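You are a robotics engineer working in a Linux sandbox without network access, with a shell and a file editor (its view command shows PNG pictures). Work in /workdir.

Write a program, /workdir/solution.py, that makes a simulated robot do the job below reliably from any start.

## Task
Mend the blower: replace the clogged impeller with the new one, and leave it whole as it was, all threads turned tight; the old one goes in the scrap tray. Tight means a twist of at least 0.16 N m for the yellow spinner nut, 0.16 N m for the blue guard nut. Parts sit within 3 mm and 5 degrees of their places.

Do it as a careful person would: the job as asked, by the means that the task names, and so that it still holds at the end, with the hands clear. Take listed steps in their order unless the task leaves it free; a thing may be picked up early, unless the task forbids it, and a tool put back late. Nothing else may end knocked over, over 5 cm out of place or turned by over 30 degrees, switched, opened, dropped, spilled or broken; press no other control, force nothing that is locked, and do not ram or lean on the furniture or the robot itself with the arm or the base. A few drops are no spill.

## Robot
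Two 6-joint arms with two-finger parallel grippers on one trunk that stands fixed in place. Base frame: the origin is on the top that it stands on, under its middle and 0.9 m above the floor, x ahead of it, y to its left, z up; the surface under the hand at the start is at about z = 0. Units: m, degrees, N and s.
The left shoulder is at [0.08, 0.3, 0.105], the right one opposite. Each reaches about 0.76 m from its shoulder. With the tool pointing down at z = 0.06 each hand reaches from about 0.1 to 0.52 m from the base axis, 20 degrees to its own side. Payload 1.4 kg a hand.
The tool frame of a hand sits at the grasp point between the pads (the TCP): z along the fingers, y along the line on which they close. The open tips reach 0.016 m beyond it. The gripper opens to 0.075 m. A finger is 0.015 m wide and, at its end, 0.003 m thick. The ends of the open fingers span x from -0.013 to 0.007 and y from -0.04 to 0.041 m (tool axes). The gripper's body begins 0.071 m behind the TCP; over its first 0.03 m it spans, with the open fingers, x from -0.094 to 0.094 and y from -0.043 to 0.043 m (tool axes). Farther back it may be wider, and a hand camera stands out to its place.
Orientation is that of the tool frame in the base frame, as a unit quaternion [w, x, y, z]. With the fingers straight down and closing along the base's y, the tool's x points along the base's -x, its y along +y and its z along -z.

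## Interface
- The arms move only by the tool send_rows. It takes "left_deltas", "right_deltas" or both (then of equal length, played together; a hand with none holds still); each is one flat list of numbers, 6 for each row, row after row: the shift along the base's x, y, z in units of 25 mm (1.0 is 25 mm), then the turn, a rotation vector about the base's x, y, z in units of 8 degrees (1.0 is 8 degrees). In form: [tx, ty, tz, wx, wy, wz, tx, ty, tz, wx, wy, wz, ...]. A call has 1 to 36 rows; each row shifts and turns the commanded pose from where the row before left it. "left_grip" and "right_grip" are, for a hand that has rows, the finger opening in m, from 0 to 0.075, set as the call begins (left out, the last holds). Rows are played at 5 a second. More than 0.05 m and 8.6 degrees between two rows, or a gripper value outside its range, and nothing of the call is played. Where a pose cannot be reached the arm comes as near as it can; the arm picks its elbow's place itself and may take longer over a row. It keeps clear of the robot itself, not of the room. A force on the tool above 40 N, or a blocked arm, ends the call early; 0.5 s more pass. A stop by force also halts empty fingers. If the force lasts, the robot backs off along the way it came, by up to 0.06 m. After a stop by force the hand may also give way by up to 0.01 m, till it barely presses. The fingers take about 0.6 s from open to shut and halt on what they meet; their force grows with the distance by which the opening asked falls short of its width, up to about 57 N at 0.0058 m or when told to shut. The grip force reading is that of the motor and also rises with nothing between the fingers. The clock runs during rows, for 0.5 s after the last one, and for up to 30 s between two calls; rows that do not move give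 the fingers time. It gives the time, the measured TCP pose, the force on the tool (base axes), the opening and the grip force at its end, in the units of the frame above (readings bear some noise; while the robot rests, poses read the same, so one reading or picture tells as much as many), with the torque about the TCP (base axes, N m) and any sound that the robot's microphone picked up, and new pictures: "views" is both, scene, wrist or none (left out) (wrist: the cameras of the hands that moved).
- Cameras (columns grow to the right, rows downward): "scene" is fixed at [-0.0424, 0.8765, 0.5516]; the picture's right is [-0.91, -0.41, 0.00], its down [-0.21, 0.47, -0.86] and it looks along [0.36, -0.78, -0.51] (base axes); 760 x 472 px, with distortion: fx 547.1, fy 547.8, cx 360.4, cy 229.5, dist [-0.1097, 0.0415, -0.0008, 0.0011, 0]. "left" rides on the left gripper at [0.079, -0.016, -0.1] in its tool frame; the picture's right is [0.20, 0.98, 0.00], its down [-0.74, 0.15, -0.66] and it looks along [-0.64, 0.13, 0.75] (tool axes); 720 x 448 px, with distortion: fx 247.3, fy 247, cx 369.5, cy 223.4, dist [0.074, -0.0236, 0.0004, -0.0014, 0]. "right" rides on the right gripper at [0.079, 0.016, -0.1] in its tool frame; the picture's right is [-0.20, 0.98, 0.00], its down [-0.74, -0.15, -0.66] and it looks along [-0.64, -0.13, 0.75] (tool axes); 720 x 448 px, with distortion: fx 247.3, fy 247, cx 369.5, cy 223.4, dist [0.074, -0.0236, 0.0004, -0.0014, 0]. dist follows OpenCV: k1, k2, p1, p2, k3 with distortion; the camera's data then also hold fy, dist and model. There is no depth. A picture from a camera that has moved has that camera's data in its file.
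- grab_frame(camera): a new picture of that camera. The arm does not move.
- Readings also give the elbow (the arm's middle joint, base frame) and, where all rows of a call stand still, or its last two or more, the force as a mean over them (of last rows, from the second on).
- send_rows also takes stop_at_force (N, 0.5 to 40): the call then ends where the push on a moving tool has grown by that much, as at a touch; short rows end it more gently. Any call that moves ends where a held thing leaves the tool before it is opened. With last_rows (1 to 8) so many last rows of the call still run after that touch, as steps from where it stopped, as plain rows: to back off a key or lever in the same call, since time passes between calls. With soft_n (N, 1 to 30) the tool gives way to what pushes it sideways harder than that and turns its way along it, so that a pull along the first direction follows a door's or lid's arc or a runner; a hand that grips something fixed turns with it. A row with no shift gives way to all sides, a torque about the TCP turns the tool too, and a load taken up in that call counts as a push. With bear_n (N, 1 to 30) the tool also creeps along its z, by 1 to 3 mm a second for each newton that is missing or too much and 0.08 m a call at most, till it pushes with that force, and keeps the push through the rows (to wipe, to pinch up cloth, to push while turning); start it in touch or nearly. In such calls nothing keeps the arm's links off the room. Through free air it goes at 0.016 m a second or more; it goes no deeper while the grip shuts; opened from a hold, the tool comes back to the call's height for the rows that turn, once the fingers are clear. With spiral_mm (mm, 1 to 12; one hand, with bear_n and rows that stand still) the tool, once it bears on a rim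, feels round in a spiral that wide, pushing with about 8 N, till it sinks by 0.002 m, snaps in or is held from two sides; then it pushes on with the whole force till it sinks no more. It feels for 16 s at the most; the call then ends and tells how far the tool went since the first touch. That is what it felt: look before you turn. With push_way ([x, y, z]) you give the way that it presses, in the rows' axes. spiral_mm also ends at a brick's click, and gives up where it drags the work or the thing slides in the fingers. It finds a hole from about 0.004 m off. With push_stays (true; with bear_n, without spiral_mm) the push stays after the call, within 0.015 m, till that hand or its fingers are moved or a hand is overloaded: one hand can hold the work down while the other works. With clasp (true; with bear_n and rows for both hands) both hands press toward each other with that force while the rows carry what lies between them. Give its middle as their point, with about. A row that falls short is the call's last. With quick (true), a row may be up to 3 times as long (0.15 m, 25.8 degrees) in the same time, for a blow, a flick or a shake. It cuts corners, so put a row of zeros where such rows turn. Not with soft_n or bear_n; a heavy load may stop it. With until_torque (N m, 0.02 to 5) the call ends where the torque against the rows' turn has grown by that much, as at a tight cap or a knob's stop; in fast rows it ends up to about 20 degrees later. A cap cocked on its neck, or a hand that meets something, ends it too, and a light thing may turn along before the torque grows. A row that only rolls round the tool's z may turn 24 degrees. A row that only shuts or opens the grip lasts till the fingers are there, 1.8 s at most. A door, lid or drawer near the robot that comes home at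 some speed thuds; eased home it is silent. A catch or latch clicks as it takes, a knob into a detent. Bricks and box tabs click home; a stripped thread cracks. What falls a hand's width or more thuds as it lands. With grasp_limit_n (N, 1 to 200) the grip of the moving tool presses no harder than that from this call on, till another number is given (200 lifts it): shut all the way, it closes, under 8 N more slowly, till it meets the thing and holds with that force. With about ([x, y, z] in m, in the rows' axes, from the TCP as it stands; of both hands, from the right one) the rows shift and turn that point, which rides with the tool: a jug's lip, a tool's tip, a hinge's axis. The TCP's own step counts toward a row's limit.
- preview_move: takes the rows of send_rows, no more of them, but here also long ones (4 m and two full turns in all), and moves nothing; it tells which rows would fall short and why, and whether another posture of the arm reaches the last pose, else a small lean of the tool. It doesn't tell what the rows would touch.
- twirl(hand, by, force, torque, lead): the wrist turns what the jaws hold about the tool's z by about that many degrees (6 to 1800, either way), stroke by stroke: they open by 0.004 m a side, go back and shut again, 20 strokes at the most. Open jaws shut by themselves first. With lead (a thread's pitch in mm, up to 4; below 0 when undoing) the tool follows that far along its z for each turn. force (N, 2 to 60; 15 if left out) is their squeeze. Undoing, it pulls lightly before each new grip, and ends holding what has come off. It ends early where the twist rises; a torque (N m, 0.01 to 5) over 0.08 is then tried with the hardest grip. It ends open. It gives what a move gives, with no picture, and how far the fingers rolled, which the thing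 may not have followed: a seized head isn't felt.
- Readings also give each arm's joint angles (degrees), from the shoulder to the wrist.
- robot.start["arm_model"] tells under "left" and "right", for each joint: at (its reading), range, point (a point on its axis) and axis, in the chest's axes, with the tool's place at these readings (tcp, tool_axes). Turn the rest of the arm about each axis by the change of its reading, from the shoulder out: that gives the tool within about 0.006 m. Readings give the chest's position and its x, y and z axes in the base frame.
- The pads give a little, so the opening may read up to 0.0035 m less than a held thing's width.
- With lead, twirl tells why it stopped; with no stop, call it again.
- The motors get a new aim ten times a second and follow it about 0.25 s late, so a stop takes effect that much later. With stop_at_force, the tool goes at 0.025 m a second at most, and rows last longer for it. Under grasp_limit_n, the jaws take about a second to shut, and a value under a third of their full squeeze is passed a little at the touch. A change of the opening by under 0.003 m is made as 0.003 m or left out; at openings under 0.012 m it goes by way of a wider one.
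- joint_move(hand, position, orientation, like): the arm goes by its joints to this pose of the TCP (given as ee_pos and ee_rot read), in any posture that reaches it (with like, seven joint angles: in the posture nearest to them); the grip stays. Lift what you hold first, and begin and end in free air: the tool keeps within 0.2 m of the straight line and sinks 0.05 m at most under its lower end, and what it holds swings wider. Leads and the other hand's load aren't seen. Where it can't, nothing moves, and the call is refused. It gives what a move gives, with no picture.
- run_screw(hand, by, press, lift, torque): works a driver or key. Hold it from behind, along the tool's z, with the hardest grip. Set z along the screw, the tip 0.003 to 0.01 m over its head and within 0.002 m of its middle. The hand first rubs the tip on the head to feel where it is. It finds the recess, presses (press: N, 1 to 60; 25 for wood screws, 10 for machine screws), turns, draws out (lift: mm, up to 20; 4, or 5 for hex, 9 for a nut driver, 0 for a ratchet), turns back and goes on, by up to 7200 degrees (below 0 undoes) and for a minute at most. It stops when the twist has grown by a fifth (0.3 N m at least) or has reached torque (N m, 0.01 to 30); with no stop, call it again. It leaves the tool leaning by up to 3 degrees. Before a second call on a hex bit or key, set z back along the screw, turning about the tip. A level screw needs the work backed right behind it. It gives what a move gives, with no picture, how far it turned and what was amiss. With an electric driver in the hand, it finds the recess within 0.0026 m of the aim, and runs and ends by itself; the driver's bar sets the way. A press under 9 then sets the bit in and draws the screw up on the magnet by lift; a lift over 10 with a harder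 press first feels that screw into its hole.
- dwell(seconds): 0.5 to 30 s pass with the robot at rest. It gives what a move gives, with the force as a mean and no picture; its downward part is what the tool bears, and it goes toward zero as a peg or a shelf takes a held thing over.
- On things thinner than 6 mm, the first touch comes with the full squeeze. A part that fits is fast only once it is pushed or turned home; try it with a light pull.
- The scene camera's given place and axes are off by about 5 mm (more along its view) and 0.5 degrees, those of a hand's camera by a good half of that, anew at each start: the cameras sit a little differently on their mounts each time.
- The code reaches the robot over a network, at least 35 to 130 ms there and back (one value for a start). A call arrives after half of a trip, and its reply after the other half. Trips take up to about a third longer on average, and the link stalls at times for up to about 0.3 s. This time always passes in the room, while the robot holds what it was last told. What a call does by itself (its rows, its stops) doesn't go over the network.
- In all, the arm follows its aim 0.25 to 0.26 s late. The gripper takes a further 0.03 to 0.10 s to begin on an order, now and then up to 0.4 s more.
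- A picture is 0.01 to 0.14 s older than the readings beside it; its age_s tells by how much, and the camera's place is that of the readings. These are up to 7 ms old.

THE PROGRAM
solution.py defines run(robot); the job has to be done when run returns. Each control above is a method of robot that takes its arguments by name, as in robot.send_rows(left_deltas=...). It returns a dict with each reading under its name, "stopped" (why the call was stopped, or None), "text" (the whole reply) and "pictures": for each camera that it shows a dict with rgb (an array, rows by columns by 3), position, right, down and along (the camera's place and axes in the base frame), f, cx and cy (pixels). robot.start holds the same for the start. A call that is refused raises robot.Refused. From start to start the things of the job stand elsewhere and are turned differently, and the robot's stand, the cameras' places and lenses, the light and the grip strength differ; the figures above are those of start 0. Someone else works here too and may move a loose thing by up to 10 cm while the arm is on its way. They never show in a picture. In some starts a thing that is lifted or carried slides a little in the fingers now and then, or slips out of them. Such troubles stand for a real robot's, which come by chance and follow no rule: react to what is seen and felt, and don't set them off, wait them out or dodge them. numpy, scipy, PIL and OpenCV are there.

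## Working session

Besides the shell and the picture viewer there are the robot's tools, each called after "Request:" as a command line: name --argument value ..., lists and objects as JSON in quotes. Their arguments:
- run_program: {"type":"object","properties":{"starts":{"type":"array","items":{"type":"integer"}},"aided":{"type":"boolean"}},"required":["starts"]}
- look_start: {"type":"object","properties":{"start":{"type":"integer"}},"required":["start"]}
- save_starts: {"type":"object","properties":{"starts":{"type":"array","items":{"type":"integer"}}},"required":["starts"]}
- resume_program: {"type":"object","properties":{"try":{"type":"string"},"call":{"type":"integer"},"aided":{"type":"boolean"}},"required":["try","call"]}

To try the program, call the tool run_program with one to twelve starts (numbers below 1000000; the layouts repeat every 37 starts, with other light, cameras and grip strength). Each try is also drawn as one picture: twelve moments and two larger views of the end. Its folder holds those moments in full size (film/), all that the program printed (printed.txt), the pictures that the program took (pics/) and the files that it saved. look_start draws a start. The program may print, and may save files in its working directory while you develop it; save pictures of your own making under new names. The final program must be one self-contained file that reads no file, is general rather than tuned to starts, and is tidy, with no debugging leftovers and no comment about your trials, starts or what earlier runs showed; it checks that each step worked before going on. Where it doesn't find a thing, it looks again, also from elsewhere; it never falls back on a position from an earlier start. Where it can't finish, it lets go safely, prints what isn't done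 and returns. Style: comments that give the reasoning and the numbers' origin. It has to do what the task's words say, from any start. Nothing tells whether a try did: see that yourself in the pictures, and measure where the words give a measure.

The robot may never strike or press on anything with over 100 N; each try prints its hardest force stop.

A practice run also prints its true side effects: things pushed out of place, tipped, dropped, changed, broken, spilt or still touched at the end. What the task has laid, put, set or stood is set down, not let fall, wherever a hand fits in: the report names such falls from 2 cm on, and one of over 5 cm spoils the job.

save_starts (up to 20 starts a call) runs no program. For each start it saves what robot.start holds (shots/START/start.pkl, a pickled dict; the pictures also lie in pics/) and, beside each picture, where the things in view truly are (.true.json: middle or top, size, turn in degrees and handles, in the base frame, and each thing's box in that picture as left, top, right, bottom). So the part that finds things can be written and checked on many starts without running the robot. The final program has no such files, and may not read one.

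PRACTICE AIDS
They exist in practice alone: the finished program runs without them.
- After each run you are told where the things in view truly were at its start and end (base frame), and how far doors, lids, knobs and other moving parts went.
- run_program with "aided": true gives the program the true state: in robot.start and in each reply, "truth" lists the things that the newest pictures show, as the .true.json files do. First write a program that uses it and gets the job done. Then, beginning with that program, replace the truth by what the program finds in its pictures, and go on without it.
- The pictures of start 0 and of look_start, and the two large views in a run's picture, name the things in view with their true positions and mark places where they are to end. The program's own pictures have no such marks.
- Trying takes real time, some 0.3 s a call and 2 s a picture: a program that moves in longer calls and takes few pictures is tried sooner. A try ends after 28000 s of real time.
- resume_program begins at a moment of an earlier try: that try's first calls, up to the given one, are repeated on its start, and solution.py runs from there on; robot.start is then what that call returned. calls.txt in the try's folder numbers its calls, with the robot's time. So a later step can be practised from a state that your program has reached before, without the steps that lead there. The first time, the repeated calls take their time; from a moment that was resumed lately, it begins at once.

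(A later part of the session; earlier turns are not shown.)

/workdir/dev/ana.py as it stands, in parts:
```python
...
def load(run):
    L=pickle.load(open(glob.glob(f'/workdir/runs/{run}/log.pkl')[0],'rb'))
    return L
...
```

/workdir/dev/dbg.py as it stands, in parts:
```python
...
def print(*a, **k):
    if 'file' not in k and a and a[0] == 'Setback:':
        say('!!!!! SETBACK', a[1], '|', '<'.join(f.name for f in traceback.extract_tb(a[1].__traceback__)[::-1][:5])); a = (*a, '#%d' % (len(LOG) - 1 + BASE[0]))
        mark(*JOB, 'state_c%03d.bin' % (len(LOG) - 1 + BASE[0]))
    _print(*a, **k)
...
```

View /workdir/dev/m.jpg

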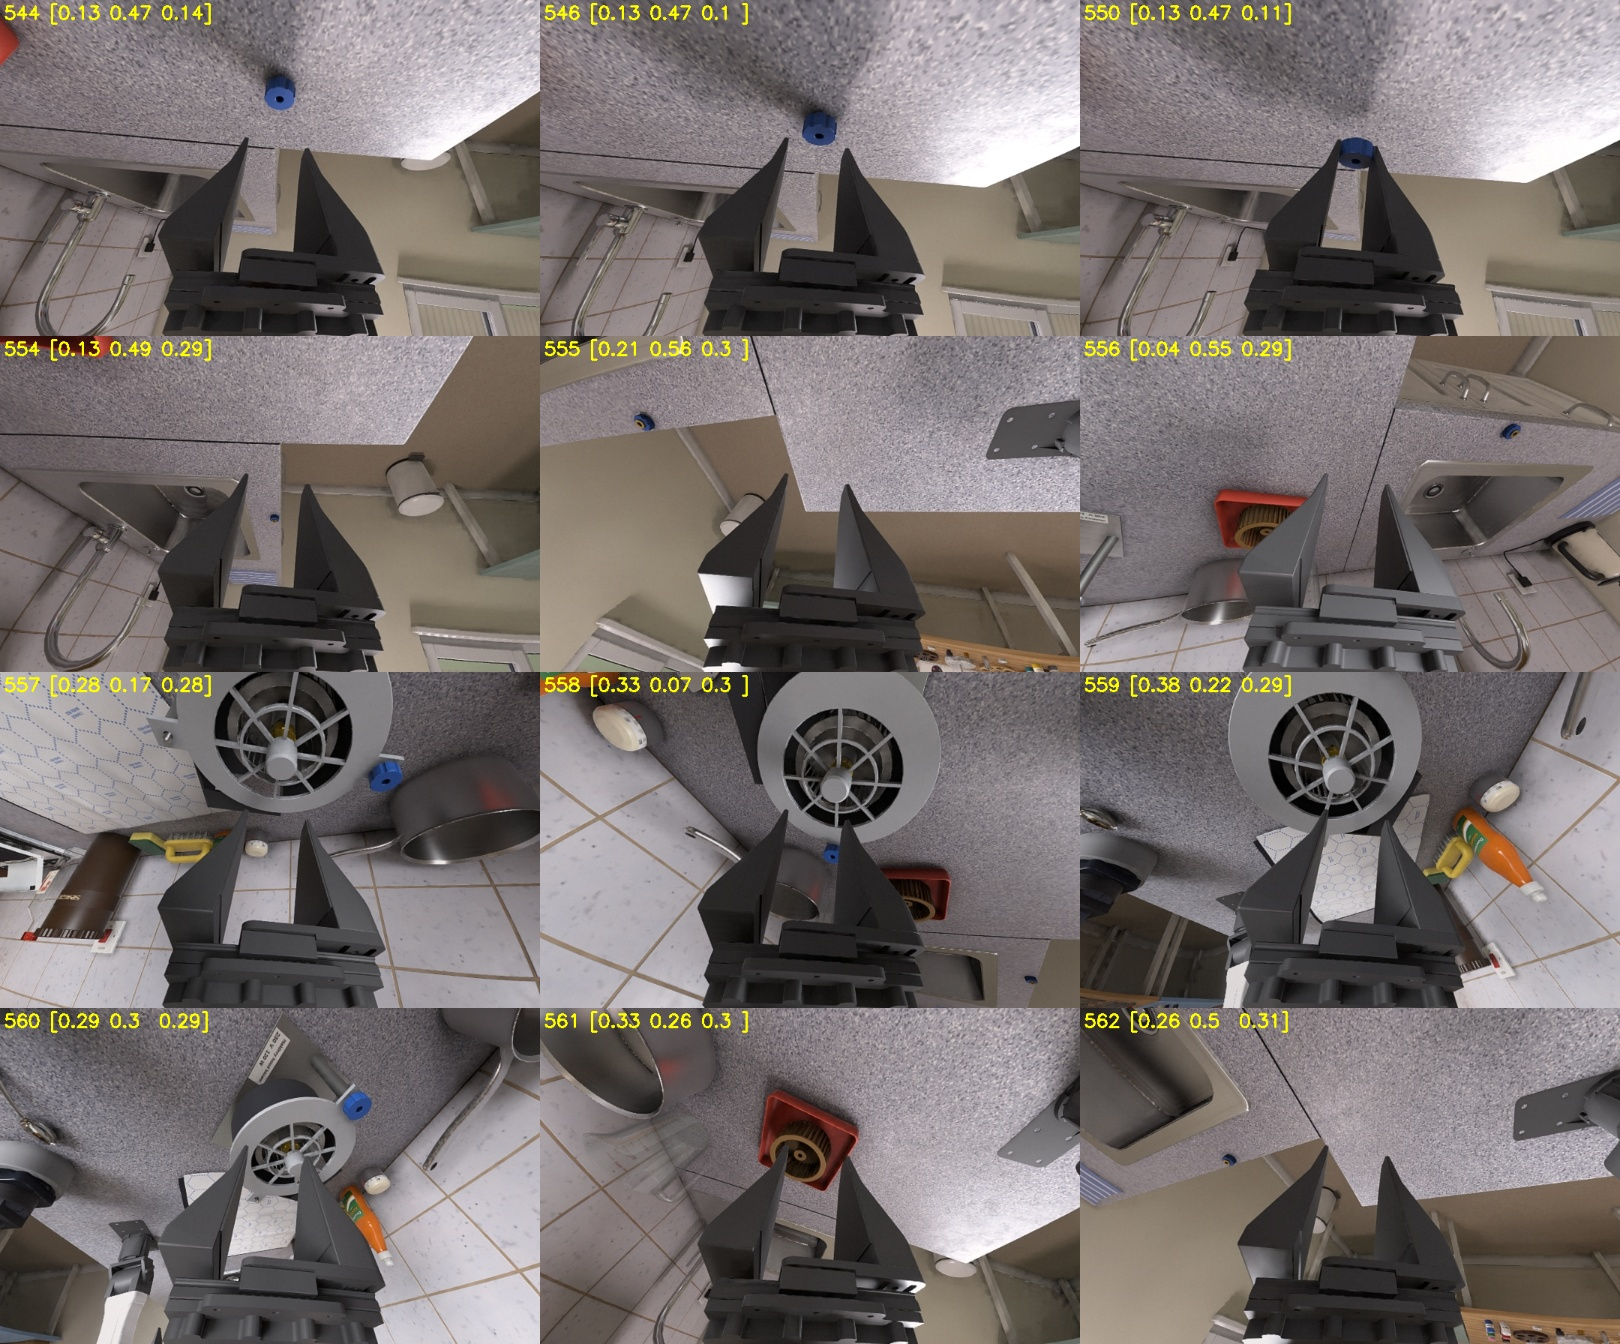

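```bash
cd /workdir; python3 - <<'E'
import cv2,numpy as np,json
r='runs/040_start545/pics/'
for n,(u,v) in {555:((645-540)/.75,(423-336)/.75),556:((1512-1080)/.75,(431-336)/.75),562:((1229-1080)/.75,(1160-1008)/.75)}.items():
    j=json.load(open(r+f'{n}_left.json')); d=np.array(j['along'])+np.array(j['right'])*(u-j['cx'])/j['f']+np.array(j['down'])*(v-j['cy'])/j['f']
    p=np.array(j['position']); p=p+d*(.01-p[2])/d[2]; print(n,p.round(2),'from left shoulder',np.hypot(p[0]-.08,p[1]-.3).round(2))
r='runs/040_start532/pics/'
ims=[cv2.imread(r+f'{n}_left.png') for n in (517,519,520,568)]
cv2.imwrite('dev/m.jpg',np.vstack([np.hstack(ims[:2]),np.hstack(ims[2:])]))
E
md5sum solution.py runs/040_start554/solution.py dev/bak6/final_040.py; grep -n -i "truth\|pickle\|open(\|start [0-9]\|trial\|debug" solution.py
```

```text
555 [0.17 0.93 0.01] from left shoulder 0.64
556 [0.14 0.91 0.01] from left shoulder 0.61
562 [0.17 0.91 0.01] from left shoulder 0.62
75b872acc4f4a964b6164db6f78d75c0  solution.py
75b872acc4f4a964b6164db6f78d75c0  runs/040_start554/solution.py
75b872acc4f4a964b6164db6f78d75c0  dev/bak6/final_040.py
```

View /workdir/dev/m.jpg

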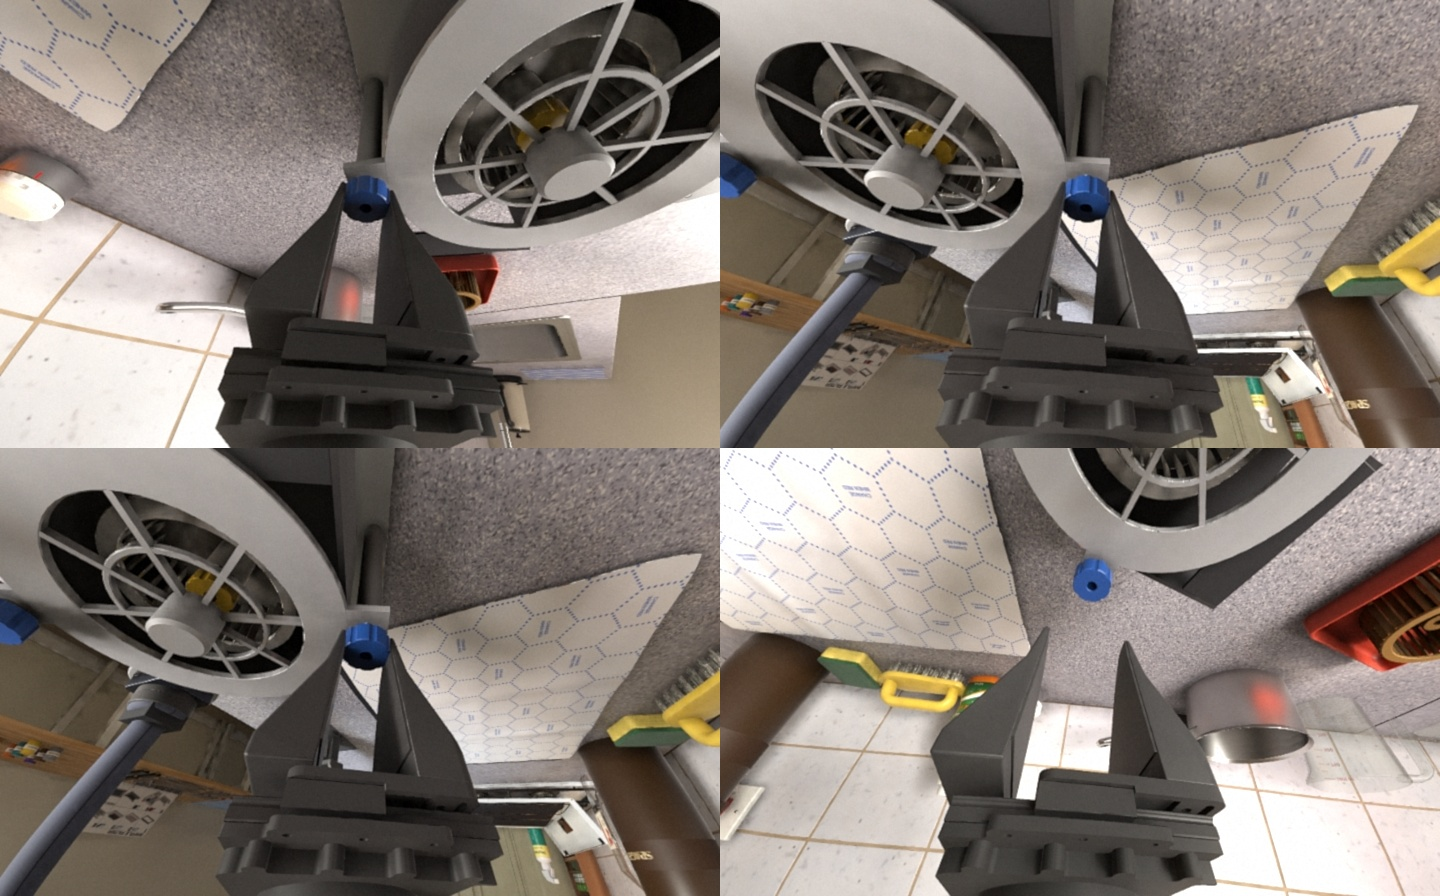

